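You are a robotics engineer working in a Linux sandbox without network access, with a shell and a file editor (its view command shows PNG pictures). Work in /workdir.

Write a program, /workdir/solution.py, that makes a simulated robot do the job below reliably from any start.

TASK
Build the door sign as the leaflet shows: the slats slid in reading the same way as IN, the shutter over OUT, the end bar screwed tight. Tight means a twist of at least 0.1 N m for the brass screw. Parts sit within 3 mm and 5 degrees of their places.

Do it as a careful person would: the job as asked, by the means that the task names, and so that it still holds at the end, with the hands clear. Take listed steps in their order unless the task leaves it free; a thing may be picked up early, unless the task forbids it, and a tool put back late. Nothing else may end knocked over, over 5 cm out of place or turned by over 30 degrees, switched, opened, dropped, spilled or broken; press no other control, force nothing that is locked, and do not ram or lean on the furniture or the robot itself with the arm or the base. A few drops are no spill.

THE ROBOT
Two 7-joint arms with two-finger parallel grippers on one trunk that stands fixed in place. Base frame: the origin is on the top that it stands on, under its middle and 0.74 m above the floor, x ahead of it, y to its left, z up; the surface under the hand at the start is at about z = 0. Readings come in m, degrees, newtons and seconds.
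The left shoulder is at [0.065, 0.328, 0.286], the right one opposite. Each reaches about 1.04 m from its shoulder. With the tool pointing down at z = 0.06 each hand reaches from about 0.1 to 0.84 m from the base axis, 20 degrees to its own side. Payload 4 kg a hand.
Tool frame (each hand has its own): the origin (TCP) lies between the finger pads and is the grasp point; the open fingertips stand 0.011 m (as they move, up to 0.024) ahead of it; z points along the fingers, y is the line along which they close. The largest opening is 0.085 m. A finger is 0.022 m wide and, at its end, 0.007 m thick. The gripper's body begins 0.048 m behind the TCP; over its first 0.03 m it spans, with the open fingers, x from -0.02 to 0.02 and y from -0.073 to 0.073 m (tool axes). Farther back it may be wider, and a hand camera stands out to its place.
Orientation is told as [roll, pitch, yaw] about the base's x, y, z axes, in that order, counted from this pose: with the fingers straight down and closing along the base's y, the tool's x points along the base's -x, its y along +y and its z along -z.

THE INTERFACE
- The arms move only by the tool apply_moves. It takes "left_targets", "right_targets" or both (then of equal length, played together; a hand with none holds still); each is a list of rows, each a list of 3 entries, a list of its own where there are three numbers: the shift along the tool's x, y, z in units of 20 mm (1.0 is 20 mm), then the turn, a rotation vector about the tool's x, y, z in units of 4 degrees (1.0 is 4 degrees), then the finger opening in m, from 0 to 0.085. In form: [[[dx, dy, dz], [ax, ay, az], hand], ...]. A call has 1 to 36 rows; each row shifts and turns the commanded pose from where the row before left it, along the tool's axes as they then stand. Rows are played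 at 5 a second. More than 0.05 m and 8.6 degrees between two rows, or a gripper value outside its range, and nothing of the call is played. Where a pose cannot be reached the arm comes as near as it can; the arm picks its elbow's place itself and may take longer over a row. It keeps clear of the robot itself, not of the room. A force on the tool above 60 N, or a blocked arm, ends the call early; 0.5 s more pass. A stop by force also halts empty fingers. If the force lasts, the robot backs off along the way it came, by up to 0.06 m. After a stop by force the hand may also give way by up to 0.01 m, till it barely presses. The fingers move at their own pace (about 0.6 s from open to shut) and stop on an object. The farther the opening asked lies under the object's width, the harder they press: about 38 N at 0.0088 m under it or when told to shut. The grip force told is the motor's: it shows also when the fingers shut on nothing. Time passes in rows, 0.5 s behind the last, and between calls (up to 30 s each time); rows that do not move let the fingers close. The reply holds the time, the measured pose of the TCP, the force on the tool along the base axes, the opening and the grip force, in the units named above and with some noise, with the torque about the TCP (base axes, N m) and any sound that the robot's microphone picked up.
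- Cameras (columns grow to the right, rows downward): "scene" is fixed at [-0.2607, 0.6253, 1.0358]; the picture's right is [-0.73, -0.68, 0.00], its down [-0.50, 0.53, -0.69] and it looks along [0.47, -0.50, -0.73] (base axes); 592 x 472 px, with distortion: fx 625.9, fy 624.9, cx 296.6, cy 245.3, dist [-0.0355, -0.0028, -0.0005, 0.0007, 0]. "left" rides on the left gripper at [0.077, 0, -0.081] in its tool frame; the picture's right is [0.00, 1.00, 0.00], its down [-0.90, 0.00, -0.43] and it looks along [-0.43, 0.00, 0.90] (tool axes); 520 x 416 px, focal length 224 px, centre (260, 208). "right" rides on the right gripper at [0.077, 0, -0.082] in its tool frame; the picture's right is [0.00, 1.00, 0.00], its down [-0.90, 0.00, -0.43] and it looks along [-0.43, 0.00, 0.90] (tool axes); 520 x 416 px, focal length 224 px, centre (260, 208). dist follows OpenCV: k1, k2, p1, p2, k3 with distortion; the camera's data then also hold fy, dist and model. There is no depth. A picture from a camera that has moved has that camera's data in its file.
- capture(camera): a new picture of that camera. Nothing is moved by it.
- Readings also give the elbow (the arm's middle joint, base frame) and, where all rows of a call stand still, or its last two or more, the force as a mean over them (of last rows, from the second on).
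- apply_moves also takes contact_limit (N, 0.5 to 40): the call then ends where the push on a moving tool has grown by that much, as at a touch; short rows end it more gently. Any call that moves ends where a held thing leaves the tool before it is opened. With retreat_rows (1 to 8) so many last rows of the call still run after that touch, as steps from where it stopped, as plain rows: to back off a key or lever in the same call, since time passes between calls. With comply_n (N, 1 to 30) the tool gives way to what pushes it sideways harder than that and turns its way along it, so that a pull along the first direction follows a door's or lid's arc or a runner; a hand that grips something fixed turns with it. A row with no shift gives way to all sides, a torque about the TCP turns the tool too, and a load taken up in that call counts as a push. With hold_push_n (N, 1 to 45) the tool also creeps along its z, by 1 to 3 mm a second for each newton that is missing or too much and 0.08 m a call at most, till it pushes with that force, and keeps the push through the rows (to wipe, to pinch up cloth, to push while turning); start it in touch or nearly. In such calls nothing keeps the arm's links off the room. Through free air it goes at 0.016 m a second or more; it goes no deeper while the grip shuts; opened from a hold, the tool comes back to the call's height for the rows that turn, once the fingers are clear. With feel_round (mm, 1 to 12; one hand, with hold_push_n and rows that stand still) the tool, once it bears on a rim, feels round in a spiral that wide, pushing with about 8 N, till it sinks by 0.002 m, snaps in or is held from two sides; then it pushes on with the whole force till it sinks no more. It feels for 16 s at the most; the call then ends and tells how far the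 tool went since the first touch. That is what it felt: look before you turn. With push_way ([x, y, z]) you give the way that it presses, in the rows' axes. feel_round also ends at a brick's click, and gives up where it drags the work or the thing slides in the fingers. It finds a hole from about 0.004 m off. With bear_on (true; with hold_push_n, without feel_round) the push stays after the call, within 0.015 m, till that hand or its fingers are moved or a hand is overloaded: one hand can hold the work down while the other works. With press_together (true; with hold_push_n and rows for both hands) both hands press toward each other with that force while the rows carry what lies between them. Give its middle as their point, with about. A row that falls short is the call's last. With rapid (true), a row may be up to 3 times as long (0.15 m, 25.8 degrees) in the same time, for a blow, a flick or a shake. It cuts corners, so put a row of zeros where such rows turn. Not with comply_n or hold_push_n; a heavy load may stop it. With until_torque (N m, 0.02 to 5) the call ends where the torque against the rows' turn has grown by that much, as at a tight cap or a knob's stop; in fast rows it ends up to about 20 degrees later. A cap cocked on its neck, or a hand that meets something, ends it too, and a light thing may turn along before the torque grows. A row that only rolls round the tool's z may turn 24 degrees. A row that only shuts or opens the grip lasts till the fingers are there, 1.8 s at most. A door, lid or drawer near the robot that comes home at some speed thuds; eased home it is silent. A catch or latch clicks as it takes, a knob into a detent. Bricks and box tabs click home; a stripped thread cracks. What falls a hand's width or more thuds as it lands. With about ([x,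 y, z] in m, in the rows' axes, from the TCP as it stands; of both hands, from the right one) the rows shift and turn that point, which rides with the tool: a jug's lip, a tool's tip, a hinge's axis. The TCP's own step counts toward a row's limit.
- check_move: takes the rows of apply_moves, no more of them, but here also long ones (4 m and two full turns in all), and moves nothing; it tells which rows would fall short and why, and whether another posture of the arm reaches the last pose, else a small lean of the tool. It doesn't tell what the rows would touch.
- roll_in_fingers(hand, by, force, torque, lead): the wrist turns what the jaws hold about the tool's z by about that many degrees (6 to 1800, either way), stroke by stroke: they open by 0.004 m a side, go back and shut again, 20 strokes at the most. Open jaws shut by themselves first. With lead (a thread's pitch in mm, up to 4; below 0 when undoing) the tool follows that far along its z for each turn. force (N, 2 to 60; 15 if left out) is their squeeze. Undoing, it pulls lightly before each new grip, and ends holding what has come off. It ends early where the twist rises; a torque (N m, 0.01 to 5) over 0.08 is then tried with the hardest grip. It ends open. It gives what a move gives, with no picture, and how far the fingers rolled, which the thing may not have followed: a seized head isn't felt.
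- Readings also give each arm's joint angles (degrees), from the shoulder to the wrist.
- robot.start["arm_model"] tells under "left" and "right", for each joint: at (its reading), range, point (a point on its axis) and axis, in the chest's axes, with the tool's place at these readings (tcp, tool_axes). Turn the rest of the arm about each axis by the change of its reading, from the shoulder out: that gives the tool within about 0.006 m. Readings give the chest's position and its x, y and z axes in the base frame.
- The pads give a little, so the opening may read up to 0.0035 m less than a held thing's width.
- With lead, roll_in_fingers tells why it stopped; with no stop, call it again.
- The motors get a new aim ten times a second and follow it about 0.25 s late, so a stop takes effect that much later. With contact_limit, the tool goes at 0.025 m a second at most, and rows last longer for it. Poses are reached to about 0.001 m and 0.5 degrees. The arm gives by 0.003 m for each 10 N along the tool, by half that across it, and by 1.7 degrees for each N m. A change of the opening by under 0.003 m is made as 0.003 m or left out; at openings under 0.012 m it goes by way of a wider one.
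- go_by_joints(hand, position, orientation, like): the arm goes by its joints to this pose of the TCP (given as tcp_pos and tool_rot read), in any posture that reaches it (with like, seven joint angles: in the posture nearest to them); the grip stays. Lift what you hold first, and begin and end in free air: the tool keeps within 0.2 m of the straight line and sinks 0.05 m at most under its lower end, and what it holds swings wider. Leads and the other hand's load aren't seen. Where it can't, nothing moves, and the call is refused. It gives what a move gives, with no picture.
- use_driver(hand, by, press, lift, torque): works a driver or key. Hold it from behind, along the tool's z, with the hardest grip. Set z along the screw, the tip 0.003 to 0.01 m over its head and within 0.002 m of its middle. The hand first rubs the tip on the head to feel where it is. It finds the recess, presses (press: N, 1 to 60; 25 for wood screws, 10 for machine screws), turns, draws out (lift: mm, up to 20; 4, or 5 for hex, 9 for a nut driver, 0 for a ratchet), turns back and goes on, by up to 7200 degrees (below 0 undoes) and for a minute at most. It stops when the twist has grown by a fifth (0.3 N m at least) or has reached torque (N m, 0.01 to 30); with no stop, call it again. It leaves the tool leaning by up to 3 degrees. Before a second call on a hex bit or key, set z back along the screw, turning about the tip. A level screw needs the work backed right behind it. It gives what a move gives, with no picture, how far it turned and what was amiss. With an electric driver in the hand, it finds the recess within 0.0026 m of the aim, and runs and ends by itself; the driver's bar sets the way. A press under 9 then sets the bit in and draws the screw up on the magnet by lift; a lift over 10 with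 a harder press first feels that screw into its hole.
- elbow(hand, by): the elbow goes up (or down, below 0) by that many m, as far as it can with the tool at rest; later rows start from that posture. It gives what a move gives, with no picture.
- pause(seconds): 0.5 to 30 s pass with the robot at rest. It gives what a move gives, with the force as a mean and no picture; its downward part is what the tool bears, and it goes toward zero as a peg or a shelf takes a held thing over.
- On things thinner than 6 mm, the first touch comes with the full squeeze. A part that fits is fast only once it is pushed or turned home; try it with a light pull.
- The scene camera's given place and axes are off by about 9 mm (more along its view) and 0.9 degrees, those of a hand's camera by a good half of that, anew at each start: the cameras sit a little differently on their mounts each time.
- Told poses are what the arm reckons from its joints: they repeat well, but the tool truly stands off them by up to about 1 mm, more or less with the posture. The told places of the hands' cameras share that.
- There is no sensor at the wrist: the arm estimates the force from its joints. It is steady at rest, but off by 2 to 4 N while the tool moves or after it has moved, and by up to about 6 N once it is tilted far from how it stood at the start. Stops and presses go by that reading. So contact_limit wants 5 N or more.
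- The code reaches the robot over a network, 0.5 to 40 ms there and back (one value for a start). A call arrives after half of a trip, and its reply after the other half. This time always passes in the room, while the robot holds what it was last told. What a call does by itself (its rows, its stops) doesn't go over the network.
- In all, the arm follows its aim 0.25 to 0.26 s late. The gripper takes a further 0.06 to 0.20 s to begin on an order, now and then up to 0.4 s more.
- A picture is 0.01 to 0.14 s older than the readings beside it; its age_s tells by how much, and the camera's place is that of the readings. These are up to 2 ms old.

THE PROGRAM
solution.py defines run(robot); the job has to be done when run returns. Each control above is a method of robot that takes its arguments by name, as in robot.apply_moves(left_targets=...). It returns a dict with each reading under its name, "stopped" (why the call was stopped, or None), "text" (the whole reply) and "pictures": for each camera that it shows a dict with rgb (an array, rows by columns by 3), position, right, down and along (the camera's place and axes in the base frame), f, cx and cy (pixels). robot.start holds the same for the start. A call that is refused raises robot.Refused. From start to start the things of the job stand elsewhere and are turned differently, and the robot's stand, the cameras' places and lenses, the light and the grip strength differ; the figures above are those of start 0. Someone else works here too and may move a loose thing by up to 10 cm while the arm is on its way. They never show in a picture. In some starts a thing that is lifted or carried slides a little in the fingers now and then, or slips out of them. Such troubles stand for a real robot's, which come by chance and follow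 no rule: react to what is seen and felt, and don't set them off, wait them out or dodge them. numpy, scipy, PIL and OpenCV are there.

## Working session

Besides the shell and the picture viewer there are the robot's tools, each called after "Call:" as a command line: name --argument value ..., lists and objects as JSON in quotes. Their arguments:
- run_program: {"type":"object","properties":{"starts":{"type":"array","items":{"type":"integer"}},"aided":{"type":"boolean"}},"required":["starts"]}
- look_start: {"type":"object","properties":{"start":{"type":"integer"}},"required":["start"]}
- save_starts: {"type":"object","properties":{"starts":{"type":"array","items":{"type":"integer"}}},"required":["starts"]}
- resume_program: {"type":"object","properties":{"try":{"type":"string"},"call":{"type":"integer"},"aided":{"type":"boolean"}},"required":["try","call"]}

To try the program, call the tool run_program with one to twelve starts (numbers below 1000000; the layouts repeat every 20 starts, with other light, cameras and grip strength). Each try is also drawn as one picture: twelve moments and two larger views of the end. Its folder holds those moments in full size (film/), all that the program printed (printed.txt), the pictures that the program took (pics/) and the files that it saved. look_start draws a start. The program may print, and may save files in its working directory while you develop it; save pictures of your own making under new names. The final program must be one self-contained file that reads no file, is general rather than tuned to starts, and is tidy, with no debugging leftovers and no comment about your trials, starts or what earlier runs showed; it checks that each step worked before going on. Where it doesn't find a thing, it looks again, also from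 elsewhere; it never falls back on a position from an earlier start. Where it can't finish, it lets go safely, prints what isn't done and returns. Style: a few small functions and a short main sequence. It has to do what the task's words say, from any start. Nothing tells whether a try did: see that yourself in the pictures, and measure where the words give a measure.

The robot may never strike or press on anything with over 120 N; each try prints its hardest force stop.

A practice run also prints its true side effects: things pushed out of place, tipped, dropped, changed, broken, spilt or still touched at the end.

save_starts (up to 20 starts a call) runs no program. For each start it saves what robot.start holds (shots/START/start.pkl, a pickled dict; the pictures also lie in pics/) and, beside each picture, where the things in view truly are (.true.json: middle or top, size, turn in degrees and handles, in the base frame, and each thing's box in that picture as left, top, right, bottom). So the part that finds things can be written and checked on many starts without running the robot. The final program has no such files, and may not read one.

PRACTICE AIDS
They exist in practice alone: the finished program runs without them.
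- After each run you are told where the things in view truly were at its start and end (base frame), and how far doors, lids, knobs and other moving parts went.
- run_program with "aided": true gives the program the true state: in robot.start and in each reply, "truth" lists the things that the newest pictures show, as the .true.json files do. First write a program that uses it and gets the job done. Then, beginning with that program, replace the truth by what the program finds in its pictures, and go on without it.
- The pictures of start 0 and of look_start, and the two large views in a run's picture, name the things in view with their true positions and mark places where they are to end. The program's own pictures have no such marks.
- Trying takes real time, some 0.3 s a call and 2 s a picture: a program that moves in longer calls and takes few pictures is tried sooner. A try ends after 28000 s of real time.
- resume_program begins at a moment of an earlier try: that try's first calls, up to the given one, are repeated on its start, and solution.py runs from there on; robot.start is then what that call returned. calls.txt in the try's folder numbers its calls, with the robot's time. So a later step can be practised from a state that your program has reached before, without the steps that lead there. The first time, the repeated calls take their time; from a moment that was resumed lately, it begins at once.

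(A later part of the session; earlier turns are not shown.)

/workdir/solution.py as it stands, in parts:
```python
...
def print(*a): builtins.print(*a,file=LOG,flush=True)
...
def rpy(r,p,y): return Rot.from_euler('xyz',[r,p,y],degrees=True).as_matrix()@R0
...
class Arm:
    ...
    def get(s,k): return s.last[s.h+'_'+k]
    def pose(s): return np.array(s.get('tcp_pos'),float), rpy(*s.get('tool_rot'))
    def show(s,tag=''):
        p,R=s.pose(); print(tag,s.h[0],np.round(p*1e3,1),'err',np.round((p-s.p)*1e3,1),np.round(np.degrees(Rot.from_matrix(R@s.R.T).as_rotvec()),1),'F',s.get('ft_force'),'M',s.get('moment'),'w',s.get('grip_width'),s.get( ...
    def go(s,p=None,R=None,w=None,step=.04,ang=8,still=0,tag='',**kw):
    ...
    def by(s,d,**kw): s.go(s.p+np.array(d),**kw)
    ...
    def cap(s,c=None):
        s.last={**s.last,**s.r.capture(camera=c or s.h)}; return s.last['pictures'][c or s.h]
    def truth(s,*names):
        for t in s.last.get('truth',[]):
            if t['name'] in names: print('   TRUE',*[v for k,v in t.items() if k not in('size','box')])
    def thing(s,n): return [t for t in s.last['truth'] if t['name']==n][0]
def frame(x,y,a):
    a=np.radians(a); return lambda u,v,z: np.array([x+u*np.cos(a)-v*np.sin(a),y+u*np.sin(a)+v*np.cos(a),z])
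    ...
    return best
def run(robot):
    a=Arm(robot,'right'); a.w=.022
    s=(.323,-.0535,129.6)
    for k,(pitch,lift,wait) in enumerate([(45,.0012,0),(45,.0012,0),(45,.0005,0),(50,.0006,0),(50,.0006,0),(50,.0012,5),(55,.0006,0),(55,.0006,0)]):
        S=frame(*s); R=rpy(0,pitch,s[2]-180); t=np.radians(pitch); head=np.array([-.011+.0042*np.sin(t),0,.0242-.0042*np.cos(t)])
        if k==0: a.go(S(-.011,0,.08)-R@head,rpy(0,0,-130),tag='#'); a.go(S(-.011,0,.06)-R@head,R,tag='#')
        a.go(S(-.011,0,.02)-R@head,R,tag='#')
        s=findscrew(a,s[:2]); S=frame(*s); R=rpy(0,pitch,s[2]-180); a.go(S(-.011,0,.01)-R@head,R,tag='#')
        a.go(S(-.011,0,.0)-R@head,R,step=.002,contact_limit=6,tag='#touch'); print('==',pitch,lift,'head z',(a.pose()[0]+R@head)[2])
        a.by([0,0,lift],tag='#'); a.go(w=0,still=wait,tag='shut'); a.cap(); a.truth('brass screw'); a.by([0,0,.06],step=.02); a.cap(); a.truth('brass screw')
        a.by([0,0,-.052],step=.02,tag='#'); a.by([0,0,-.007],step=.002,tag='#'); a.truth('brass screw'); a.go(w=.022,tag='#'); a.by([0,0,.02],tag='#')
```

```bash
cd /workdir; tail -45 runs/012_start0/calls.txt | cut -c1-110; d=$(ls -d runs/* | tail -1); grep -v '^#' $d/log.txt | cut -c1-160
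```

```text
77 75.1 s apply_moves
78 76.2 s apply_moves
79 77.1 s apply_moves
80 77.8 s apply_moves
81 77.8 s capture
82 79.0 s apply_moves
83 80.9 s apply_moves
84 82.6 s apply_moves
85 82.6 s capture
86 85.0 s apply_moves
87 85.0 s capture
88 87.7 s apply_moves
89 88.8 s apply_moves
90 89.9 s apply_moves
91 90.8 s apply_moves
92 90.8 s capture
93 93.4 s apply_moves
94 94.3 s apply_moves
95 95.4 s apply_moves
96 96.3 s apply_moves
97 97.2 s apply_moves
98 97.2 s capture
99 100.2 s apply_moves
100 103.2 s apply_moves
101 103.9 s apply_moves
102 103.9 s capture
103 104.7 s apply_moves
104 106.9 s apply_moves
105 107.6 s apply_moves
106 107.6 s capture
107 108.7 s apply_moves
108 108.7 s capture
109 109.9 s apply_moves
110 109.9 s capture
111 112.0 s apply_moves
112 115.1 s apply_moves
113 115.8 s apply_moves
114 115.8 s capture
115 118.0 s apply_moves
116 118.0 s capture
117 118.9 s apply_moves
118 119.8 s apply_moves
119 119.8 s capture
120 121.3 s apply_moves
121 121.3 s capture
screw [ 0.32331248 -0.05327068] 129.79534455935348 0.024457194729623648
== 45 0.0012 head z 0.004009841302233523
shut r [335.7 -68.5  25.5] err [-0.2  0.1 -0.4] [0. 0. 0.] F [0.8, 0.7, -0.2] M [0.0, 0.15, 0.2] w 0.0104 37.6 q [-19  67 -50 109   8  38 107] t 114.1  []
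   TRUE brass screw [0.323, -0.052, 0.004] 12.0 83 [-0.004, 0.013]
 r [334.9 -69.1  86.1] err [-1.  -0.5  0.2] [0. 0. 0.] F [1.4, 0.5, -0.7] M [0.03, 0.14, 0.19] w 0.0104 37.7 q [-21  60 -55 110   4  44 105] t 115.2  []
   TRUE brass screw [0.322, -0.053, 0.065] 12.0 83 [0.056, 0.073]
   TRUE brass screw [0.322, -0.053, 0.006] 12.0 83 [-0.003, 0.014]
screw [ 0.3227696  -0.05353316] 128.81826183027226 0.02532381195985501
== 45 0.0012 head z 0.004109841302233529
shut r [335.7 -69.8  25.5] err [ 0.1  0.  -0.5] [0. 0. 0.] F [0.4, -0.2, 0.5] M [-0.11, -0.05, 0.04] w 0.0104 37.8 q [-20  67 -50 110   8  37 106] t 124.2  []
   TRUE brass screw [0.322, -0.053, 0.004] 10.0 82 [-0.004, 0.013]
 r [335.  -69.9  86.7] err [-0.6 -0.1  0.7] [-0.  -0.1 -0.1] F [0.7, 0.9, -0.8] M [-0.08, 0.0, 0.15] w 0.0104 38.0 q [-22  60 -56 110   5  43 104] t 125.4  []
   TRUE brass screw [0.322, -0.054, 0.065] 10.0 82 [0.057, 0.074]
   TRUE brass screw [0.322, -0.053, 0.006] 10.0 82 [-0.003, 0.014]
screw [ 0.32228495 -0.05395665] 128.79312938281583 0.024683358774700334
== 45 0.0005 head z 0.003909841302233531
shut r [335.  -70.   25.3] err [-0.1  0.1  0.2] [-0.   0.1 -0. ] F [0.7, 0.3, 0.7] M [0.06, 0.02, 0.16] w 0.0104 37.6 q [-20  67 -51 110   9  37 105] t 134.9  [
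   TRUE brass screw [0.322, -0.053, 0.004] 11.0 83 [-0.004, 0.012]
 r [335.5 -70.8  85.9] err [ 0.4 -0.7  0.8] [-0.1 -0.1 -0.1] F [1.4, 0.2, -2.8] M [0.2, 0.22, 0.12] w 0.0104 37.6 q [-22  60 -56 110   6  43 103] t 136.0  []
   TRUE brass screw [0.322, -0.054, 0.065] 11.0 83 [0.056, 0.073]
   TRUE brass screw [0.321, -0.053, 0.005] 11.0 83 [-0.003, 0.013]
screw [ 0.32128441 -0.05357011] 127.58368390431446 0.025129458687270248
== 50 0.0006 head z 0.004118050971276994
shut r [334.6 -70.6  24.9] err [-0.1  0.2  0.4] [0. 0. 0.] F [0.6, -0.1, 0.4] M [0.0, -0.08, 0.19] w 0.0104 38.4 q [-24  72 -53 109   9  39 107] t 145.1  []
   TRUE brass screw [0.321, -0.053, 0.004] 9.0 82 [-0.004, 0.013]
 r [335.  -71.4  84.7] err [ 0.3 -0.6  0.2] [0. 0. 0.] F [0.8, -0.7, -0.2] M [0.17, 0.04, 0.1] w 0.0104 37.8 q [-26  65 -58 110   6  43 104] t 146.2  []
   TRUE brass screw [0.322, -0.054, 0.064] 9.0 82 [0.055, 0.072]
   TRUE brass screw [0.327, -0.06, 0.004] 11.0 82 [-0.004, 0.012]
screw [ 0.32682834 -0.06075388] 127.80947610825146 0.024986882560457356
== 50 0.0006 head z 0.00421805097127699
shut r [340.9 -78.8  25.1] err [-0.3  0.   0.5] [0.  0.  0.1] F [0.5, 0.8, 0.8] M [-0.08, -0.05, 0.13] w 0.0104 37.8 q [-25  72 -53 108  10  40 107] t 154.4  []
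   TRUE brass screw [0.327, -0.06, 0.004] 11.0 82 [-0.004, 0.013]
 r [340.2 -78.9  84.6] err [-1.  -0.1  0. ] [-0.  -0.1  0. ] F [0.7, 0.7, 1.1] M [-0.03, -0.16, 0.24] w 0.0104 37.5 q [-27  66 -58 109   7  45 104] t 155.6  []
   TRUE brass screw [0.326, -0.06, 0.064] 11.0 82 [0.056, 0.072]
   TRUE brass screw [0.327, -0.06, 0.005] 11.0 82 [-0.003, 0.013]
screw [ 0.32685992 -0.06086515] 127.6502493618999 0.02497353866042815
== 50 0.0012 head z 0.00421805097127699
shut r [340.3 -78.5  24.6] err [ 0.2  0.2 -0.6] [0. 0. 0.] F [0.7, 0.8, 1.1] M [-0.09, -0.15, 0.24] w 0.0104 37.5 q [-25  73 -54 108  11  41 107] t 166.0  []
   TRUE brass screw [0.326, -0.061, 0.004] 10.0 82 [-0.004, 0.013]
 r [340.4 -79.1  85.7] err [ 0.3 -0.4  0.5] [-0.1 -0.1  0. ] F [0.6, 1.1, 0.0] M [-0.16, 0.0, 0.18] w 0.0104 37.9 q [-27  66 -59 109   7  46 104] t 167.1  []
   TRUE brass screw [0.326, -0.061, 0.065] 9.0 82 [0.056, 0.073]
   TRUE brass screw [0.326, -0.061, 0.006] 10.0 82 [-0.003, 0.014]
screw [ 0.32643111 -0.06160104] 127.88636747973919 0.02485938155771969
== 55 0.0006 head z 0.004108777753125778
shut r [341.4 -80.7  23.9] err [-0.3  0.2  0.5] [-0.1 -0.1 -0. ] F [1.1, -0.1, 0.4] M [0.02, -0.01, 0.18] w 0.0104 38.3 q [-27  77 -55 105  10  44 109] t 176.1 
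   TRUE brass screw [0.326, -0.061, 0.004] 11.0 82 [-0.004, 0.012]
 r [342.  -81.3  83.4] err [ 0.3 -0.4  0. ] [-0.1 -0.1 -0.1] F [0.6, -1.1, -0.4] M [0.13, 0.01, 0.0] w 0.0104 38.5 q [-29  71 -60 107   7  48 106] t 177.2  []
   TRUE brass screw [0.327, -0.062, 0.064] 8.0 80 [0.055, 0.072]
   TRUE brass screw [0.326, -0.061, 0.004] 8.0 80 [-0.004, 0.013]
screw [ 0.32647625 -0.06179325] 128.32772100449534 0.025606027475348882
== 55 0.0006 head z 0.004108777753125778
shut r [342.2 -81.3  23.9] err [0.1 0.  0.5] [0. 0. 0.] F [0.3, -1.0, 1.5] M [0.03, -0.17, 0.03] w 0.0104 37.3 q [-27  78 -55 105  11  45 108] t 186.5  []
   TRUE brass screw [0.326, -0.061, 0.004] 11.0 82 [-0.004, 0.013]
 r [340.7 -81.7  84. ] err [-1.4 -0.4  0.6] [-0.1 -0.1  0. ] F [1.5, -0.8, 0.6] M [-0.04, 0.03, -0.01] w 0.0104 38.0 q [-29  71 -60 106   8  49 105] t 187.7  []
   TRUE brass screw [0.325, -0.062, 0.064] 11.0 82 [0.056, 0.073]
   TRUE brass screw [0.326, -0.061, 0.005] 11.0 82 [-0.003, 0.014]
```

```bash
cd /workdir; python - <<'E'
s=open('solution.py').read()
s=s[:s.index('def run(robot)')]+'''def call(a,name,**kw):
    a.last={**a.last,**getattr(a.r,name)(**kw)}; a.show(name); a.p,a.R=a.pose(); a.w=min(.085,a.get('grip_width'))
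    print({k:v for k,v in a.last.items() if not k.startswith(('left','right_j','chest','pictures','truth','text','arm_model','right_t','right_e'))})
def run(robot):
    a=Arm(robot,'right'); a.w=0
    yaw=-87.97; B=frame(.2099,.0842,yaw)
    a.by([.0028,-.0005,-.001]); a.cap(); a.by([0,0,-.011],step=.001,contact_limit=6,tag='in'); a.cap(); a.truth('brass screw','end bar','door sign board')
    a.go(w=.02); a.by([0,0,.05]); a.cap(); a.truth('brass screw','end bar','door sign board')
    R=rpy(0,0,-178); a.go(B(.07,0,.075),R); a.cap(); a.truth('brass screw')
    a.go(B(.07,0,.0242+.036),R); a.go(B(.07,0,.0242+.0305),R,step=.002); a.cap()
    for i in range(4):
        call(a,'roll_in_fingers',hand='right',by=900,lead=.8,torque=.15); a.cap(); a.truth('brass screw','end bar','door sign board')
        if i==0: print(a.last['text'])
'''
open('solution.py','w').write(s)
E
```

```text
(no output)
```

Call:
resume_program --try "012_start0" --call 114 --aided true

```text
start 0: the program ran to its end; ended at 132 s after 20 calls; force stops 0; side effects: door screw is still touched; picture: runs/014_start0/film.png
truly, at the start (base frame, m): door sign board middle [0.21, 0.083, 0.012], turned -88.0 degrees; name slat middle [0.468, 0.16, 0.006], turned -90.0 degrees; hours slat middle [0.373, 0.062, 0.006], turned 118.0 degrees; shutter middle [0.34, -0.152, 0.011], turned 117.0 degrees; end bar middle [0.478, -0.025, 0.008], turned 7.0 degrees; brass screw middle [0.382, 0.208, 0.004], turned 147.0 degrees; screw holder middle [0.418, -0.135, 0.009], turned -90.0 degrees; leaflet middle [0.632, 0.07, 0.133], turned -90.0 degrees; cross screwdriver middle [0.218, 0.29, 0.015], turned -156.0 degrees; letter c middle [0.441, 0.401, 0.008], turned -104.0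 degrees; mug middle [0.65, -0.31, 0.048], turned 130.0 degrees; letter e middle [0.433, 0.48, 0.008], turned -84.0 degrees; letter i middle [0.441, 0.56, 0.008], turned -110.0 degrees
truly, at the end (base frame, m): door sign board middle [0.21, 0.084, 0.012], turned -88.0 degrees; name slat middle [0.468, 0.16, 0.006], turned -90.0 degrees; hours slat middle [0.373, 0.062, 0.006], turned 118.0 degrees; end bar middle [0.212, 0.015, 0.018], turned -88.0 degrees; brass screw middle [0.203, 0.014, 0.03], turned -120.0 degrees; screw holder middle [0.418, -0.135, 0.009], turned -90.0 degrees; cross screwdriver middle [0.218, 0.29, 0.015], turned -156.0 degrees; letter e middle [0.433, 0.48, 0.008], turned -84.0 degrees; letter i middle [0.441, 0.56, 0.008], turned -110.0 degrees; letter c middle [0.441, 0.401, 0.008], turned -104.0 degrees; name board middle [0.298, 0.68, 0.013], turned -90.0 degrees; letter a middle [0.433, 0.64, 0.008], turned -80.0 degrees; letter m middle [0.441, 0.72, 0.008], turned -95.0 degrees; leaflet middle [0.632, 0.07, 0.133], turned -90.0 degrees
```

```bash
cd /workdir; d=$(ls -d runs/* | tail -1); grep -v '^#' $d/log.txt | cut -c1-700 | head -70
```

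```text
 r [233.4  14.   64.8] err [-0.1  0.1 -0.6] [-0.1 -0.1  0.1] F [-0.7, 0.8, 1.5] M [-0.07, 0.04, -0.01] w 0.0107 38.5 q [ 47  48   5  95 -28  70 -23] t 116.5  []
in r [233.7  13.8  62.8] err [ 0.2 -0.1  8.4] [-0.1 -0.1  0.1] F [0.2, 0.1, 2.2] M [0.07, 0.15, -0.03] w 0.0107 37.8 q [ 47  49   5  95 -28  69 -23] t 118.5 stopped in row 7 (right hand): the force on the tool changed by as muc []
   TRUE door sign board [0.21, 0.084, 0.012] -88.0 0 [0.0, 0.024]
   TRUE end bar [0.212, 0.015, 0.018] -88.0 0 [0.01, 0.026]
   TRUE brass screw [0.216, 0.013, 0.039] -167.0 1 [0.026, 0.052]
 r [233.7  13.8  62.7] err [ 0.   0.  -0.1] [0. 0. 0.] F [-0.1, 0.1, 1.5] M [0.07, 0.14, -0.05] w 0.0197 0.1 q [ 47  49   5  95 -28  69 -23] t 119.4  []
 r [233.6  13.5 112.8] err [-0.1 -0.3  0. ] [ 0.1 -0.1 -0.2] F [-0.7, 0.0, 0.0] M [-0.03, 0.18, -0.2] w 0.0197 0.1 q [ 48  43   5  94 -27  75 -26] t 120.3  []
   TRUE door sign board [0.21, 0.084, 0.012] -88.0 0 [0.0, 0.024]
   TRUE end bar [0.212, 0.015, 0.018] -88.0 0 [0.01, 0.026]
   TRUE brass screw [0.203, 0.014, 0.03] -120.0 79 [0.021, 0.039]
 r [212.8  14.9  75.1] err [0.4 0.7 0.1] [ 0.4  0.1 -0.3] F [0.1, -0.1, 0.4] M [0.03, 0.06, -0.05] w 0.0197 0.0 q [ 77  30  16 119 -15  33 -49] t 121.8  []
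   TRUE brass screw [0.203, 0.014, 0.03] -120.0 79 [0.021, 0.039]
 r [212.9  14.1  60.4] err [ 0.5 -0.1  0.2] [ 0.3  0.  -0.2] F [-0.4, -0.4, 1.4] M [-0.07, -0.01, 0.04] w 0.0197 0.0 q [ 76  32  14 119 -16  30 -49] t 122.6  []
 r [211.9  14.5  54.5] err [-0.5  0.3 -0.2] [ 0.3  0.1 -0.3] F [0.2, -0.6, 1.2] M [0.03, 0.06, 0.06] w 0.0197 0.0 q [ 76  33  14 120 -16  29 -48] t 123.7  []
roll_in_fingers r [212.5  14.4  55.8] err [0.1 0.2 1.1] [ 0.3  0.1 -0.3] F [-0.1, -1.1, 1.3] M [0.06, 0.1, -0.08] w 0.0 30.7 q [ 76  33  14 120 -16  29 -48] t 125.5 the grip shut on nothing []
{'stopped': 'the grip shut on nothing', 'time': 125.5, 'right_ft_force': [-0.1, -1.1, 1.3], 'right_moment': [0.06, 0.1, -0.08], 'right_grip_width': 0.0, 'right_gripper_force': 30.7, "right joints allow a turn about the tool's z of": [160.0, -300.0], 'taken': '', 'right_mean force': [0.13, -1.04, 1.98], 'fingers rolled': 0.0, 'strokes': 0}
   TRUE door sign board [0.21, 0.084, 0.012] -88.0 0 [0.0, 0.024]
   TRUE end bar [0.212, 0.015, 0.018] -88.0 0 [0.01, 0.026]
   TRUE brass screw [0.203, 0.014, 0.03] -120.0 79 [0.021, 0.039]
taken
roll_in_fingers r [212.6  14.5  55.9] err [0.1 0.1 0.1] [0. 0. 0.] F [-0.1, -1.2, 1.2] M [0.08, 0.1, -0.08] w 0.0 30.7 q [ 76  33  14 120 -16  29 -48] t 127.6 the jaws are shut, and hold nothing []
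{'stopped': 'the jaws are shut, and hold nothing', 'time': 127.6, 'right_ft_force': [-0.1, -1.2, 1.2], 'right_moment': [0.08, 0.1, -0.08], 'right_grip_width': 0.0, 'right_gripper_force': 30.7, "right joints allow a turn about the tool's z of": [160.0, -300.0], 'taken': '', 'right_mean force': [-0.14, -1.1, 1.23], 'fingers rolled': 0.0, 'strokes': 0}
   TRUE door sign board [0.21, 0.084, 0.012] -88.0 0 [0.0, 0.024]
   TRUE end bar [0.212, 0.015, 0.018] -88.0 0 [0.01, 0.026]
   TRUE brass screw [0.203, 0.014, 0.03] -120.0 79 [0.021, 0.039]
roll_in_fingers r [212.6  14.5  55.9] err [0. 0. 0.] [0. 0. 0.] F [0.0, -1.1, 1.2] M [0.05, 0.09, -0.08] w 0.0 30.6 q [ 76  33  14 120 -16  29 -48] t 129.6 the jaws are shut, and hold nothing []
{'stopped': 'the jaws are shut, and hold nothing', 'time': 129.6, 'right_ft_force': [0.0, -1.1, 1.2], 'right_moment': [0.05, 0.09, -0.08], 'right_grip_width': 0.0, 'right_gripper_force': 30.6, "right joints allow a turn about the tool's z of": [160.0, -300.0], 'taken': '', 'right_mean force': [-0.04, -1.09, 1.21], 'fingers rolled': 0.0, 'strokes': 0}
   TRUE door sign board [0.21, 0.084, 0.012] -88.0 0 [0.0, 0.024]
   TRUE end bar [0.212, 0.015, 0.018] -88.0 0 [0.01, 0.026]
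   TRUE brass screw [0.203, 0.014, 0.03] -120.0 79 [0.021, 0.039]
roll_in_fingers r [212.6  14.5  55.9] err [0. 0. 0.] [0. 0. 0.] F [0.0, -1.1, 1.2] M [0.07, 0.08, -0.09] w 0.0 30.6 q [ 76  33  14 120 -16  29 -48] t 131.7 the jaws are shut, and hold nothing []
{'stopped': 'the jaws are shut, and hold nothing', 'time': 131.7, 'right_ft_force': [0.0, -1.1, 1.2], 'right_moment': [0.07, 0.08, -0.09], 'right_grip_width': 0.0, 'right_gripper_force': 30.6, "right joints allow a turn about the tool's z of": [160.0, -300.0], 'taken': '', 'right_mean force': [0.01, -1.07, 1.22], 'fingers rolled': 0.0, 'strokes': 0}
   TRUE door sign board [0.21, 0.084, 0.012] -88.0 0 [0.0, 0.024]
   TRUE end bar [0.212, 0.015, 0.018] -88.0 0 [0.01, 0.026]
   TRUE brass screw [0.203, 0.014, 0.03] -120.0 79 [0.021, 0.038]
```

```bash
cd /workdir; python - <<'E'
s=open('solution.py').read()
s=s.replace("""    a.by([.0028,-.0005,-.001]); a.cap(); a.by([0,0,-.011],step=.001,contact_limit=6,tag='in'); a.cap(); a.truth('brass screw','end bar','door sign board')
""","""    a.cap(); a.truth('brass screw'); z=a.p[2]
    for dx in (0,.0013,.0013,-.004):
        a.go([a.p[0]+dx,a.p[1],z-.001]); a.cap(); a.truth('brass screw'); a.by([0,0,-.011],step=.001,contact_limit=6,tag='in'); a.cap(); a.truth('brass screw','end bar','door sign board')
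        if a.pose()[0][2]<z-.008: break
        a.by([0,0,.003])
""")
s=s.replace("        if i==0: print(a.last['text'])\n","")
open('solution.py','w').write(s)
E
```

```text
(no output)
```

Call:
resume_program --try "012_start0" --call 114 --aided true

```text
start 0: the program ran to its end; ended at 346 s after 21 calls; force stops 0; side effects: none; picture: runs/015_start0/film.png
truly, at the start (base frame, m): door sign board middle [0.21, 0.083, 0.012], turned -88.0 degrees; name slat middle [0.468, 0.16, 0.006], turned -90.0 degrees; hours slat middle [0.373, 0.062, 0.006], turned 118.0 degrees; shutter middle [0.34, -0.152, 0.011], turned 117.0 degrees; end bar middle [0.478, -0.025, 0.008], turned 7.0 degrees; brass screw middle [0.382, 0.208, 0.004], turned 147.0 degrees; screw holder middle [0.418, -0.135, 0.009], turned -90.0 degrees; leaflet middle [0.632, 0.07, 0.133], turned -90.0 degrees; cross screwdriver middle [0.218, 0.29, 0.015], turned -156.0 degrees; letter c middle [0.441, 0.401, 0.008], turned -104.0 degrees; mug middle [0.65, -0.31, 0.048], turned 130.0 degrees; letter e middle [0.433, 0.48, 0.008], turned -84.0 degrees; letter i middle [0.441, 0.56, 0.008], turned -110.0 degrees
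truly, at the end (base frame, m): door sign board middle [0.248, 0.076, 0.012], turned -122.0 degrees; name slat middle [0.468, 0.16, 0.006], turned -90.0 degrees; hours slat middle [0.39, 0.05, 0.006], turned 111.0 degrees; end bar middle [0.211, 0.017, 0.018], turned -122.0 degrees; brass screw middle [0.211, 0.016, 0.017], turned -4.0 degrees; screw holder middle [0.418, -0.135, 0.009], turned -90.0 degrees; cross screwdriver middle [0.218, 0.29, 0.015], turned -156.0 degrees; letter e middle [0.433, 0.48, 0.008], turned -84.0 degrees; letter i middle [0.441, 0.56, 0.008], turned -110.0 degrees; letter c middle [0.441, 0.401, 0.008], turned -104.0 degrees; name board middle [0.298, 0.68, 0.013], turned -90.0 degrees; letter a middle [0.433, 0.64, 0.008], turned -80.0 degrees; letter m middle [0.441, 0.72, 0.008], turned -95.0 degrees; leaflet middle [0.632, 0.07, 0.133], turned -90.0 degrees
```

```bash
cd /workdir; d=$(ls -d runs/* | tail -1); grep -v '^#' $d/log.txt | cut -c1-600 | head -70
```

```text
   TRUE brass screw [0.213, 0.014, 0.043] -167.0 1 [0.029, 0.056]
 r [230.7  14.2  64.8] err [-0.3 -0.3 -0.6] [-0.1 -0.1  0.1] F [-0.5, 0.1, 1.3] M [0.03, -0.01, -0.06] w 0.0107 38.0 q [ 48  48   5  95 -29  69 -23] t 116.5  []
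   TRUE brass screw [0.212, 0.014, 0.041] -167.0 1 [0.028, 0.054]
in r [231.   14.7  54.1] err [ 0.   0.2 -0.3] [-0.1 -0.1  0.1] F [0.0, 0.4, 0.9] M [-0.01, 0.12, 0.0] w 0.0107 37.5 q [ 48  50   5  95 -29  68 -22] t 119.3  []
   TRUE door sign board [0.21, 0.084, 0.012] -88.0 0 [0.0, 0.024]
   TRUE end bar [0.212, 0.015, 0.018] -88.0 0 [0.01, 0.026]
   TRUE brass screw [0.213, 0.014, 0.031] -167.0 1 [0.017, 0.044]
 r [231.   14.6  54. ] err [ 0.   0.1 -0.4] [-0.1 -0.1  0.1] F [0.0, 0.4, 1.0] M [-0.02, 0.13, 0.0] w 0.0197 0.1 q [ 48  50   5  95 -29  68 -22] t 120.2  []
 r [230.9  13.8 104.1] err [-0.1 -0.7 -0.3] [-0.1 -0.2 -0. ] F [0.8, 1.3, 0.3] M [-0.26, 0.44, -0.12] w 0.0197 0.0 q [ 48  44   5  95 -28  73 -25] t 121.2  []
   TRUE door sign board [0.21, 0.084, 0.012] -88.0 0 [0.0, 0.024]
   TRUE end bar [0.212, 0.015, 0.018] -88.0 0 [0.01, 0.026]
   TRUE brass screw [0.213, 0.014, 0.022] -165.0 0 [0.009, 0.035]
 r [213.   14.   74.6] err [ 0.6 -0.2 -0.4] [ 0.1 -0.1 -0.2] F [-0.7, 0.3, 1.0] M [0.06, -0.14, 0.03] w 0.0197 0.2 q [ 78  30  16 119 -15  33 -50] t 122.7  []
   TRUE brass screw [0.213, 0.014, 0.022] -165.0 0 [0.009, 0.035]
 r [212.5  14.6  59.7] err [ 0.1  0.4 -0.5] [ 0.  -0.2 -0.2] F [-0.1, -0.4, 1.1] M [0.05, 0.01, 0.08] w 0.0197 0.1 q [ 77  32  15 119 -16  30 -49] t 123.4  []
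 r [212.6  13.9  54.3] err [ 0.2 -0.3 -0.4] [ 0.  -0.1 -0.2] F [0.3, -0.4, 1.3] M [-0.06, 0.18, -0.08] w 0.0197 0.0 q [ 77  33  15 120 -16  29 -49] t 124.5  []
roll_in_fingers r [213.4  14.8  52.3] err [ 1.   0.6 -2.4] [   0.2   -0.8 -140.8] F [-0.6, 0.8, -0.2] M [-0.14, 0.02, 0.0] w 0.0159 0.2 q [  98   40   46  120  -45   40 -160] t 185.5  []
{'stopped': None, 'time': 185.5, 'right_ft_force': [-0.6, 0.8, -0.2], 'right_moment': [-0.14, 0.02, 0.0], 'right_grip_width': 0.0159, 'right_gripper_force': 0.2, "right joints allow a turn about the tool's z of": [160.0, -300.0], 'taken': '', 'right_mean force': [-0.77, 0.26, -0.11], 'fingers rolled': 860.0, 'strokes': 6}
   TRUE door sign board [0.21, 0.084, 0.012] -88.0 0 [0.0, 0.024]
   TRUE end bar [0.213, 0.014, 0.018] -88.0 0 [0.01, 0.026]
   TRUE brass screw [0.213, 0.014, 0.02] 55.0 0 [0.007, 0.033]
roll_in_fingers r [211.7  14.8  51. ] err [-1.7  0.  -1.3] [-0.   0.4 -0.8] F [0.9, -0.3, 0.3] M [-0.04, 0.05, -0.02] w 0.0159 0.1 q [  98   40   45  120  -45   40 -162] t 255.2  []
{'stopped': None, 'time': 255.2, 'right_ft_force': [0.9, -0.3, 0.3], 'right_moment': [-0.04, 0.05, -0.02], 'right_grip_width': 0.0159, 'right_gripper_force': 0.1, "right joints allow a turn about the tool's z of": [160.0, -300.0], 'taken': '', 'right_mean force': [1.04, -0.6, 0.52], 'fingers rolled': 900.0, 'strokes': 6}
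   TRUE door sign board [0.211, 0.085, 0.012] -88.0 0 [0.0, 0.024]
   TRUE end bar [0.213, 0.015, 0.018] -88.0 0 [0.01, 0.026]
   TRUE brass screw [0.213, 0.015, 0.017] -115.0 0 [0.004, 0.03]
roll_in_fingers r [212.5  14.4  50.4] err [ 0.8 -0.4 -0.6] [  0.8   1.6 144.4] F [-0.1, -0.3, -0.2] M [-0.04, 0.02, 0.02] w 0.0159 0.1 q [ 69  33   5 118  -6  29 -55] t 289.8 the twist at the wrist rose to the torque asked for []
{'stopped': 'the twist at the wrist rose to the torque asked for', 'time': 289.8, 'right_ft_force': [-0.1, -0.3, -0.2], 'right_moment': [-0.04, 0.02, 0.02], 'right_grip_width': 0.0159, 'right_gripper_force': 0.1, "right joints allow a turn about the tool's z of": [160.0, -300.0], 'taken': '', 'right_mean force': [-0.12, -0.22, -0.12], 'fingers rolled': 193.0, 'strokes': 4}
   TRUE door sign board [0.213, 0.084, 0.012] -92.0 0 [0.0, 0.024]
   TRUE end bar [0.21, 0.014, 0.018] -92.0 0 [0.01, 0.026]
   TRUE brass screw [0.211, 0.014, 0.017] 32.0 0 [0.004, 0.03]
roll_in_fingers r [211.2  16.1  50.4] err [-1.3  1.7  0. ] [ 0.3  0.3 11.1] F [0.4, 0.2, -0.2] M [-0.04, 0.1, -0.04] w 0.0159 0.1 q [ 67  34   2 118  -3  29 -47] t 346.5 the twist at the wrist rose to the torque asked for []
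{'stopped': 'the twist at the wrist rose to the torque asked for', 'time': 346.5, 'right_ft_force': [0.4, 0.2, -0.2], 'right_moment': [-0.04, 0.1, -0.04], 'right_grip_width': 0.0159, 'right_gripper_force': 0.1, "right joints allow a turn about the tool's z of": [160.0, -300.0], 'taken': '', 'right_mean force': [0.39, 0.23, -0.15], 'fingers rolled': 332.0, 'strokes': 8}
   TRUE door sign board [0.248, 0.076, 0.012] -122.0 0 [0.0, 0.024]
   TRUE end bar [0.211, 0.017, 0.018] -122.0 0 [0.01, 0.026]
   TRUE brass screw [0.211, 0.016, 0.017] -4.0 0 [0.004, 0.03]
```

```bash
cd /workdir
tail -14 runs/015_start0/calls.txt; python - <<'E'
s=open('solution.py').read()
s=s[:s.index('def run(robot)')]+'''def run(robot):
    a=Arm(robot,'right'); a.w=.016
    yaw=-87.97; B=frame(.2099,.0842,yaw)
    R=rpy(0,0,-40); a.go([.2125,.0145,.0242+.0277],R)
    call(a,'roll_in_fingers',hand='right',by=900,lead=.01); a.cap(); a.truth('brass screw','door sign board')
    a.go([.2125,.0145,.0242+.0277],R); a.go(w=0,still=3)
    a.go(still=8,hold_push_n=10,tag='press')
    for i in range(14):
        a.go(R=a.R@Rot.from_euler('z',3,degrees=True).as_matrix(),ang=1,still=3,hold_push_n=10,tag='twist'); a.cap(); a.truth('brass screw','door sign board')
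        if abs(a.get('moment')[2])>.3: break
    for i in range(12):
        a.go(R=a.R@Rot.from_euler('z',-2,degrees=True).as_matrix(),ang=1,still=3,hold_push_n=10,tag='undo'); a.cap(); a.truth('brass screw')
'''
open('solution.py','w').write(s)
E
```

```text
122 121.2 s capture
123 122.7 s apply_moves
124 122.7 s capture
125 123.4 s apply_moves
126 124.5 s apply_moves
127 124.5 s capture
128 185.5 s roll_in_fingers
129 185.5 s capture
130 255.2 s roll_in_fingers
131 255.2 s capture
132 289.8 s roll_in_fingers
133 289.8 s capture
134 346.5 s roll_in_fingers
135 346.5 s capture
```

Call:
resume_program --try "015_start0" --call 130 --aided true

```text
start 0: the program ran to its end; ended at 362 s after 58 calls; force stops 0; side effects: door screw is still touched; picture: runs/016_start0/film.png
truly, at the start (base frame, m): door sign board middle [0.21, 0.083, 0.012], turned -88.0 degrees; name slat middle [0.468, 0.16, 0.006], turned -90.0 degrees; hours slat middle [0.373, 0.062, 0.006], turned 118.0 degrees; shutter middle [0.34, -0.152, 0.011], turned 117.0 degrees; end bar middle [0.478, -0.025, 0.008], turned 7.0 degrees; brass screw middle [0.382, 0.208, 0.004], turned 147.0 degrees; screw holder middle [0.418, -0.135, 0.009], turned -90.0 degrees; leaflet middle [0.632, 0.07, 0.133], turned -90.0 degrees; cross screwdriver middle [0.218, 0.29, 0.015], turned -156.0 degrees; letter c middle [0.441, 0.401, 0.008], turned -104.0 degrees; mug middle [0.65, -0.31, 0.048], turned 130.0 degrees; letter e middle [0.433, 0.48, 0.008], turned -84.0 degrees; letter i middle [0.441, 0.56, 0.008], turned -110.0 degrees
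truly, at the end (base frame, m): door sign board middle [0.226, 0.085, 0.012], turned -102.0 degrees; name slat middle [0.468, 0.16, 0.006], turned -90.0 degrees; hours slat middle [0.373, 0.062, 0.006], turned 118.0 degrees; shutter middle [0.34, -0.152, 0.011], turned 117.0 degrees; end bar middle [0.211, 0.016, 0.018], turned -102.0 degrees; screw holder middle [0.418, -0.135, 0.009], turned -90.0 degrees; cross screwdriver middle [0.218, 0.29, 0.015], turned -156.0 degrees; letter e middle [0.433, 0.48, 0.008], turned -84.0 degrees; letter i middle [0.441, 0.56, 0.008], turned -110.0 degrees; letter c middle [0.441, 0.401, 0.008], turned -104.0 degrees; name board middle [0.298, 0.68, 0.013], turned -90.0 degrees; letter a middle [0.433, 0.64, 0.008], turned -80.0 degrees; leaflet middle [0.632, 0.07, 0.133], turned -90.0 degrees; letter m middle [0.441, 0.72, 0.008], turned -95.0 degrees
```

```bash
cd /workdir; d=$(ls -d runs/* | tail -1); grep -v '^#' $d/log.txt | cut -c1-500 | sed 's/ q \[[^]]*\]//' | head -90
```

```text
 r [212.   14.5  51.3] err [-0.5  0.  -0.6] [-0.5  0.5 54. ] F [0.3, 0.1, 0.2] M [0.08, 0.16, 0.02] w 0.0159 0.0 t 256.7  []
roll_in_fingers r [210.6  14.5  50.3] err [-1.9  0.  -1.6] [ 1.000e-01 -1.000e-01 -1.242e+02] F [0.4, -0.3, 0.2] M [0.02, 0.12, -0.02] w 0.0159 0.0 t 308.4 it turns too hard, or the strokes slip, at about 0.18 N m []
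{'stopped': 'it turns too hard, or the strokes slip, at about 0.18 N m', 'time': 308.4, 'right_ft_force': [0.4, -0.3, 0.2], 'right_moment': [0.02, 0.12, -0.02], 'right_grip_width': 0.0159, 'right_gripper_force': 0.0, 'right hand out of reach, approached as far as the arm can': "row 5 (row 5: the arm would meet the robot's body; short by 0.0 m and 7.0 degrees)", "right joints allow a turn about the tool's z of": [0.0, -360.0], 'right_mean force': [0.34, -0.34, 0.25], 'fingers rolled': 224.0, 'str
   TRUE door sign board [0.224, 0.083, 0.012] -102.0 0 [0.0, 0.024]
   TRUE brass screw [0.209, 0.014, 0.017] 22.0 0 [0.004, 0.03]
 r [213.1  14.2  51.9] err [ 0.6 -0.3  0. ] [-0.1 -0.1  0.3] F [-1.4, -0.1, 0.5] M [-0.04, -0.09, -0.03] w 0.0159 0.1 t 312.1  []
 r [213.3  14.9  53.9] err [0.8 0.4 2. ] [ 0.1 -0.2  0.2] F [-1.2, 0.5, 0.6] M [-0.03, -0.17, 0.12] w 0.0 27.9 t 313.9 stopped in row 3 (right hand): the held thing left the tool; the comma []
press r [213.4  15.1  53.7] err [ 0.1  0.2 -0.2] [ 0.1 -0.1  0.1] F [-2.1, -1.4, 10.0] M [-0.06, -0.15, 0.13] w 0.0 27.8 t 316.2  []
twist r [213.4  15.2  53.7] err [0.  0.1 0. ] [ 0.1 -0.1  0.1] F [-1.7, -1.5, 9.1] M [-0.12, 0.03, 0.07] w 0.0 28.0 t 317.9  []
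   TRUE door sign board [0.226, 0.085, 0.012] -102.0 0 [0.0, 0.024]
   TRUE brass screw [0.211, 0.016, 0.017] 21.0 0 [0.004, 0.03]
twist r [213.4  15.3  53.8] err [0.  0.1 0.1] [-0.  -0.2  0. ] F [-1.6, -1.5, 8.8] M [-0.12, 0.04, 0.09] w 0.0 27.8 t 319.6  []
   TRUE door sign board [0.226, 0.085, 0.012] -102.0 0 [0.0, 0.024]
   TRUE brass screw [0.211, 0.016, 0.017] 21.0 0 [0.004, 0.03]
twist r [213.5  15.5  53.8] err [0.1 0.2 0. ] [-0.1  0.1  0.2] F [-0.7, -1.8, 8.8] M [-0.1, 0.18, -0.08] w 0.0 28.3 t 321.6  []
   TRUE door sign board [0.226, 0.085, 0.012] -102.0 0 [0.0, 0.024]
   TRUE brass screw [0.211, 0.016, 0.017] 21.0 0 [0.004, 0.03]
twist r [213.5  15.5  53.8] err [0. 0. 0.] [-0.  -0.1 -0.4] F [-0.7, -1.2, 9.8] M [-0.25, 0.27, 0.04] w 0.0 28.2 t 323.3  []
   TRUE door sign board [0.226, 0.085, 0.012] -102.0 0 [0.0, 0.024]
   TRUE brass screw [0.211, 0.016, 0.017] 21.0 0 [0.004, 0.03]
twist r [213.6  15.6  53.7] err [ 0.1  0.1 -0.1] [0.2 0.3 0.1] F [-0.4, -1.0, 9.0] M [-0.25, -0.08, 0.03] w 0.0 28.1 t 325.2  []
   TRUE door sign board [0.226, 0.085, 0.012] -102.0 0 [0.0, 0.024]
   TRUE brass screw [0.211, 0.016, 0.017] 21.0 0 [0.004, 0.03]
twist r [213.6  15.8  53.7] err [0.  0.2 0. ] [-0.2  0.   0.1] F [0.6, -1.7, 9.1] M [0.01, 0.07, -0.05] w 0.0 27.5 t 327.0  []
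   TRUE door sign board [0.226, 0.085, 0.012] -102.0 0 [0.0, 0.024]
   TRUE brass screw [0.211, 0.016, 0.017] 21.0 0 [0.004, 0.03]
twist r [213.7  15.7  53.7] err [ 0.1 -0.1  0. ] [ 0.3  0.1 -0.1] F [-0.8, -0.1, 8.4] M [-0.08, 0.11, 0.16] w 0.0 28.3 t 328.9  []
   TRUE door sign board [0.226, 0.085, 0.012] -102.0 0 [0.0, 0.024]
   TRUE brass screw [0.211, 0.016, 0.017] 21.0 0 [0.004, 0.03]
twist r [213.7  15.8  53.7] err [0.  0.1 0. ] [-0.1 -0.1 -0. ] F [1.3, -2.3, 9.3] M [0.09, 0.15, 0.01] w 0.0 28.2 t 330.9  []
   TRUE door sign board [0.226, 0.085, 0.012] -102.0 0 [0.0, 0.024]
   TRUE brass screw [0.211, 0.016, 0.017] 21.0 0 [0.004, 0.03]
twist r [213.8  15.9  53.7] err [0.1 0.1 0. ] [ 0.   0.1 -0.1] F [1.2, -1.7, 9.4] M [0.03, 0.19, -0.15] w 0.0 28.0 t 332.8  []
   TRUE door sign board [0.226, 0.085, 0.012] -102.0 0 [0.0, 0.024]
   TRUE brass screw [0.211, 0.016, 0.017] 21.0 0 [0.004, 0.03]
twist r [213.7  15.9  53.7] err [-0.1  0.   0. ] [ 0.1 -0.2  0.1] F [-0.8, -1.5, 9.9] M [0.13, 0.12, -0.04] w 0.0 27.8 t 334.8  []
   TRUE door sign board [0.226, 0.085, 0.012] -102.0 0 [0.0, 0.024]
   TRUE brass screw [0.211, 0.016, 0.017] 21.0 0 [0.004, 0.03]
twist r [213.7  15.9  53.7] err [0. 0. 0.] [-0.2  0.2  0.1] F [-0.1, -0.4, 8.5] M [-0.01, 0.21, -0.03] w 0.0 28.1 t 336.7  []
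   TRUE door sign board [0.226, 0.085, 0.012] -102.0 0 [0.0, 0.024]
   TRUE brass screw [0.211, 0.016, 0.017] 21.0 0 [0.004, 0.03]
twist r [213.5  15.8  53.7] err [-0.2 -0.1  0. ] [ 0.1 -0.3 -0. ] F [0.0, -0.8, 9.5] M [-0.04, 0.19, 0.03] w 0.0 27.7 t 338.6  []
   TRUE door sign board [0.226, 0.085, 0.012] -102.0 0 [0.0, 0.024]
   TRUE brass screw [0.211, 0.016, 0.017] 21.0 0 [0.004, 0.03]
twist r [213.6  15.8  53.7] err [0.1 0.  0. ] [ 0.2  0.1 -0.2] F [-1.3, -0.7, 9.8] M [0.05, 0.07, 0.01] w 0.0 28.4 t 340.6  []
   TRUE door sign board [0.226, 0.085, 0.012] -102.0 0 [0.0, 0.024]
   TRUE brass screw [0.211, 0.016, 0.017] 21.0 0 [0.004, 0.03]
twist r [213.6  15.9  53.7] err [0.  0.1 0. ] [-0.1 -0.2  0.3] F [-0.4, -1.2, 9.7] M [0.0, 0.2, 0.01] w 0.0 28.2 t 342.5  []
   TRUE door sign board [0.226, 0.085, 0.012] -102.0 0 [0.0, 0.024]
   TRUE brass screw [0.211, 0.016, 0.017] 21.0 0 [0.004, 0.03]
undo r [213.8  15.9  53.7] err [0.2 0.  0. ] [ 0.1  0.2 -0.3] F [-0.9, -0.2, 9.5] M [-0.11, 0.13, -0.06] w 0.0 28.0 t 344.1  []
   TRUE brass screw [0.211, 0.016, 0.017] 21.0 0 [0.004, 0.03]
undo r [213.9  16.   53.7] err [0.1 0.1 0. ] [-0.1  0.2 -0.2] F [1.1, -0.8, 9.9] M [-0.07, 0.13, 0.01] w 0.0 27.6 t 345.6  []
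   TRUE brass screw [0.211, 0.016, 0.017] 21.0 0 [0.004, 0.03]
undo r [213.8  16.1  53.7] err [-0.1  0.1  0. ] [0.  0.  0.3] F [-0.1, -0.5, 11.6] M [-0.17, 0.01, 0.01] w 0.0 28.0 t 347.1  []
   TRUE brass screw [0.211, 0.016, 0.017] 21.0 0 [0.004, 0.03]
undo r [213.8  16.1  53.7] err [0. 0. 0.] [ 0.1 -0.2 -0. ] F [-1.1, -0.5, 11.0] M [-0.02, 0.02, -0.04] w 0.0 27.9 t 348.9  []
   TRUE brass screw [0.211, 0.016, 0.017] 21.0 0 [0.004, 0.03]
undo r [213.8  16.2  53.7] err [0.  0.1 0. ] [-0.2 -0.2 -0. ] F [-0.2, 0.1, 9.8] M [0.02, 0.11, -0.03] w 0.0 28.2 t 350.6  []
   TRUE brass screw [0.211, 0.016, 0.017] 21.0 0 [0.004, 0.03]
undo r [213.9  16.1  53.7] err [ 0.1 -0.1  0. ] [ 0.3  0.2 -0.1] F [-0.8, 0.8, 9.4] M [-0.23, -0.01, 0.09] w 0.0 27.4 t 352.1  []
   TRUE brass screw [0.211, 0.016, 0.017] 21.0 0 [0.004, 0.03]
undo r [214.   16.2  53.7] err [0.1 0.1 0. ] [ 0.  -0.1 -0. ] F [1.6, 0.0, 10.4] M [-0.25, 0.04, 0.0] w 0.0 28.1 t 353.9  []
   TRUE brass screw [0.211, 0.016, 0.017] 21.0 0 [0.004, 0.03]
undo r [214.1  16.3  53.7] err [0.1 0.1 0. ] [ 0.1 -0.1 -0.2] F [1.9, 0.2, 10.9] M [-0.18, 0.13, -0.02] w 0.0 27.7 t 355.4  []
   TRUE brass screw [0.211, 0.016, 0.017] 21.0 0 [0.004, 0.03]
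undo r [214.2  16.4  53.7] err [0.1 0.1 0. ] [0.1 0.1 0.3] F [1.3, 2.0, 8.4] M [-0.21, 0.22, -0.01] w 0.0 28.1 t 357.1  []
   TRUE brass screw [0.211, 0.016, 0.017] 21.0 0 [0.004, 0.03]
undo r [214.2  16.6  53.7] err [0.  0.2 0. ] [-0.3  0.1 -0.1] F [0.6, 1.4, 10.7] M [-0.21, 0.22, 0.03] w 0.0 28.1 t 358.7  []
   TRUE brass screw [0.211, 0.016, 0.017] 22.0 0 [0.004, 0.03]
undo r [214.3  16.4  53.7] err [ 0.1 -0.2  0. ] [ 0.3  0.2 -0.3] F [1.7, 1.8, 8.5] M [-0.16, 0.27, -0.04] w 0.0 27.4 t 360.4  []
   TRUE brass screw [0.211, 0.016, 0.017] 22.0 0 [0.004, 0.03]
undo r [214.2  16.4  53.7] err [-0.1  0.   0. ] [ 0.1 -0.2  0.5] F [0.6, -0.1, 10.8] M [-0.06, 0.17, -0.09] w 0.0 27.7 t 362.1  []
   TRUE brass screw [0.211, 0.016, 0.017] 22.0 0 [0.004, 0.03]
```

```bash
cd /workdir; sed -n 130,136p runs/016_start0/calls.txt; python - <<'E'
s=open('solution.py').read()
s=s[:s.index('def run(robot)')]+'''def run(robot):
    a=Arm(robot,'right'); a.w=.016
    a.cap(); a.truth('brass screw','door sign board'); c=a.thing('brass screw')['centre']
    R=rpy(0,0,-150); a.go([c[0],c[1],.07],R); a.cap()
    a.go([c[0]+.002,c[1]+.001,.04],R,w=0); a.go([c[0]+.002,c[1]+.001,.06],R,w=0) if 0 else None
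'''
s=s[:s.index('def run(robot)')]+'''def run(robot):
    a=Arm(robot,'right'); a.w=.018
    a.cap(); a.truth('brass screw','door sign board'); c=a.thing('brass screw')['centre']
    R=rpy(0,0,-150); a.go([c[0],c[1],.062],R); a.cap()
    a.go([c[0],c[1],.048],R,step=.002,contact_limit=6,tag='touch'); z=a.pose()[0][2]
    for h in (.0016,.001,.0005):
        a.go([c[0],c[1],z+h],w=.018,tag='at'); a.go(w=0,still=3,tag='shut %s'%h); a.cap(); a.go(w=.018,tag='#'); a.truth('brass screw')
    a.go([c[0],c[1],z+.001],w=.018,tag='at'); a.go(w=0,still=2,tag='shut')
    a.go(still=8,hold_push_n=10,tag='press')
    for i in range(14):
        a.go(R=a.R@Rot.from_euler('z',4,degrees=True).as_matrix(),ang=1,still=3,hold_push_n=10,tag='twist'); a.cap(); print('      ',a.thing('brass screw')['yaw'],a.thing('door sign board')['yaw'],a.last.get('right_tool_rot'))
    for i in range(12):
        a.go(R=a.R@Rot.from_euler('z',-3,degrees=True).as_matrix(),ang=1,still=3,hold_push_n=10,tag='undo'); a.cap(); print('      ',a.thing('brass screw')['yaw'],a.thing('door sign board')['yaw'],a.last.get('right_tool_rot'))
'''
open('solution.py','w').write(s)
E
```

```text
130 255.2 s roll_in_fingers
131 256.7 s apply_moves
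132 308.4 s roll_in_fingers
133 308.4 s capture
134 312.1 s apply_moves
135 313.9 s apply_moves
136 316.2 s apply_moves
```

Call:
resume_program --try "016_start0" --call 133 --aided true

```text
start 0: the program crashed; ended at 329 s after 21 calls; force stops 0; side effects: door screw is still touched; picture: runs/017_start0/film.png
truly, at the start (base frame, m): door sign board middle [0.21, 0.083, 0.012], turned -88.0 degrees; name slat middle [0.468, 0.16, 0.006], turned -90.0 degrees; hours slat middle [0.373, 0.062, 0.006], turned 118.0 degrees; shutter middle [0.34, -0.152, 0.011], turned 117.0 degrees; end bar middle [0.478, -0.025, 0.008], turned 7.0 degrees; brass screw middle [0.382, 0.208, 0.004], turned 147.0 degrees; screw holder middle [0.418, -0.135, 0.009], turned -90.0 degrees; leaflet middle [0.632, 0.07, 0.133], turned -90.0 degrees; cross screwdriver middle [0.218, 0.29, 0.015], turned -156.0 degrees; letter c middle [0.441, 0.401, 0.008], turned -104.0 degrees; mug middle [0.65, -0.31, 0.048], turned 130.0 degrees; letter e middle [0.433, 0.48, 0.008], turned -84.0 degrees; letter i middle [0.441, 0.56, 0.008], turned -110.0 degrees
truly, at the end (base frame, m): door sign board middle [0.224, 0.083, 0.012], turned -102.0 degrees; name slat middle [0.468, 0.16, 0.006], turned -90.0 degrees; hours slat middle [0.373, 0.062, 0.006], turned 118.0 degrees; end bar middle [0.209, 0.014, 0.018], turned -102.0 degrees; screw holder middle [0.418, -0.135, 0.009], turned -90.0 degrees; cross screwdriver middle [0.218, 0.29, 0.015], turned -156.0 degrees; letter e middle [0.433, 0.48, 0.008], turned -84.0 degrees; letter i middle [0.441, 0.56, 0.008], turned -110.0 degrees; letter c middle [0.441, 0.401, 0.008], turned -104.0 degrees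; name board middle [0.298, 0.68, 0.013], turned -90.0 degrees; letter a middle [0.433, 0.64, 0.008], turned -80.0 degrees; letter m middle [0.441, 0.72, 0.008], turned -95.0 degrees; leaflet middle [0.632, 0.07, 0.133], turned -90.0 degrees
Traceback (most recent call last):
  File "solution.py", line 70, in run
    a.go(R=a.R@Rot.from_euler('z',4,degrees=True).as_matrix(),ang=1,still=3,hold_push_n=10,tag='twist'); a.cap(); print('      ',a.thing('brass screw')['yaw'],a.thing('door sign board')['yaw'],a.last.get('right_tool_rot'))
                                                                                                                                 ~~~~~~~^^^^^^^^^^^^^^^
  File "solution.py", line 41, in thing
    def thing(s,n): return [t for t in s.last['truth'] if t['name']==n][0]
                           ~~~~~~~~~~~~~~~~~~~~~~~~~~~~~~~~~~~~~~~~~~~~^^^
IndexError: list index out of range
```

```bash
cd /workdir; d=$(ls -d runs/* | tail -1); grep -v '^#' $d/log.txt | cut -c1-200 | sed 's/ q \[[^]]*\]//; s/ err \[[^]]*\] \[[^]]*\]//' | head -90
```

```text
   TRUE door sign board [0.224, 0.083, 0.012] -102.0 0 [0.0, 0.024]
   TRUE brass screw [0.209, 0.014, 0.017] 22.0 0 [0.004, 0.03]
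 r [209.2  14.4  61.8] F [-0.8, 0.2, -0.3] M [-0.05, 0.05, -0.03] w 0.0191 0.2 t 309.4  []
touch r [209.   13.7  50.3] F [-0.2, 0.1, 1.3] M [0.0, -0.03, 0.04] w 0.0191 0.0 t 311.6 stopped in row 7 (right hand): the force 
at r [209.1  13.8  51.1] F [-0.8, 0.1, 0.6] M [-0.03, -0.08, 0.03] w 0.0191 0.0 t 312.3  []
shut 0.0016 r [209.5  14.5  53.8] F [-1.2, -1.3, 5.2] M [0.0, -0.06, 0.05] w 0.0 27.7 t 313.8  []
at r [208.9  14.   51.3] F [0.0, -1.0, 0.7] M [0.22, 0.06, 0.0] w 0.018 0.1 t 315.9  []
shut 0.001 r [208.9  13.9  51.2] F [0.0, -1.3, 0.8] M [0.2, 0.05, 0.04] w 0.0104 37.3 t 317.4  []
   TRUE brass screw [0.209, 0.014, 0.017] 22.0 0 [0.004, 0.03]
at r [208.9  13.9  51.2] F [0.2, -0.9, 1.0] M [0.12, 0.1, 0.04] w 0.018 0.2 t 319.2  []
shut 0.0005 r [208.7  14.1  50.4] F [-0.8, -1.3, 0.6] M [0.05, 0.14, -0.09] w 0.0104 37.9 t 320.8  []
   TRUE brass screw [0.209, 0.014, 0.017] 22.0 0 [0.004, 0.03]
at r [209.   14.1  51.6] F [-0.4, -0.2, 0.3] M [0.1, 0.12, -0.01] w 0.018 0.1 t 322.9  []
shut r [209.1  14.   51.9] F [-0.2, -1.1, 1.4] M [0.13, 0.07, -0.02] w 0.0104 37.6 t 324.4  []
press r [209.  14.  52.] F [-1.1, -2.8, 10.0] M [0.1, 0.11, -0.03] w 0.0104 38.1 t 326.8  []
twist r [209.7  16.   53.6] F [1.1, 0.1, 8.9] M [0.06, 0.08, 0.08] w 0.0 28.2 t 328.7  []
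```

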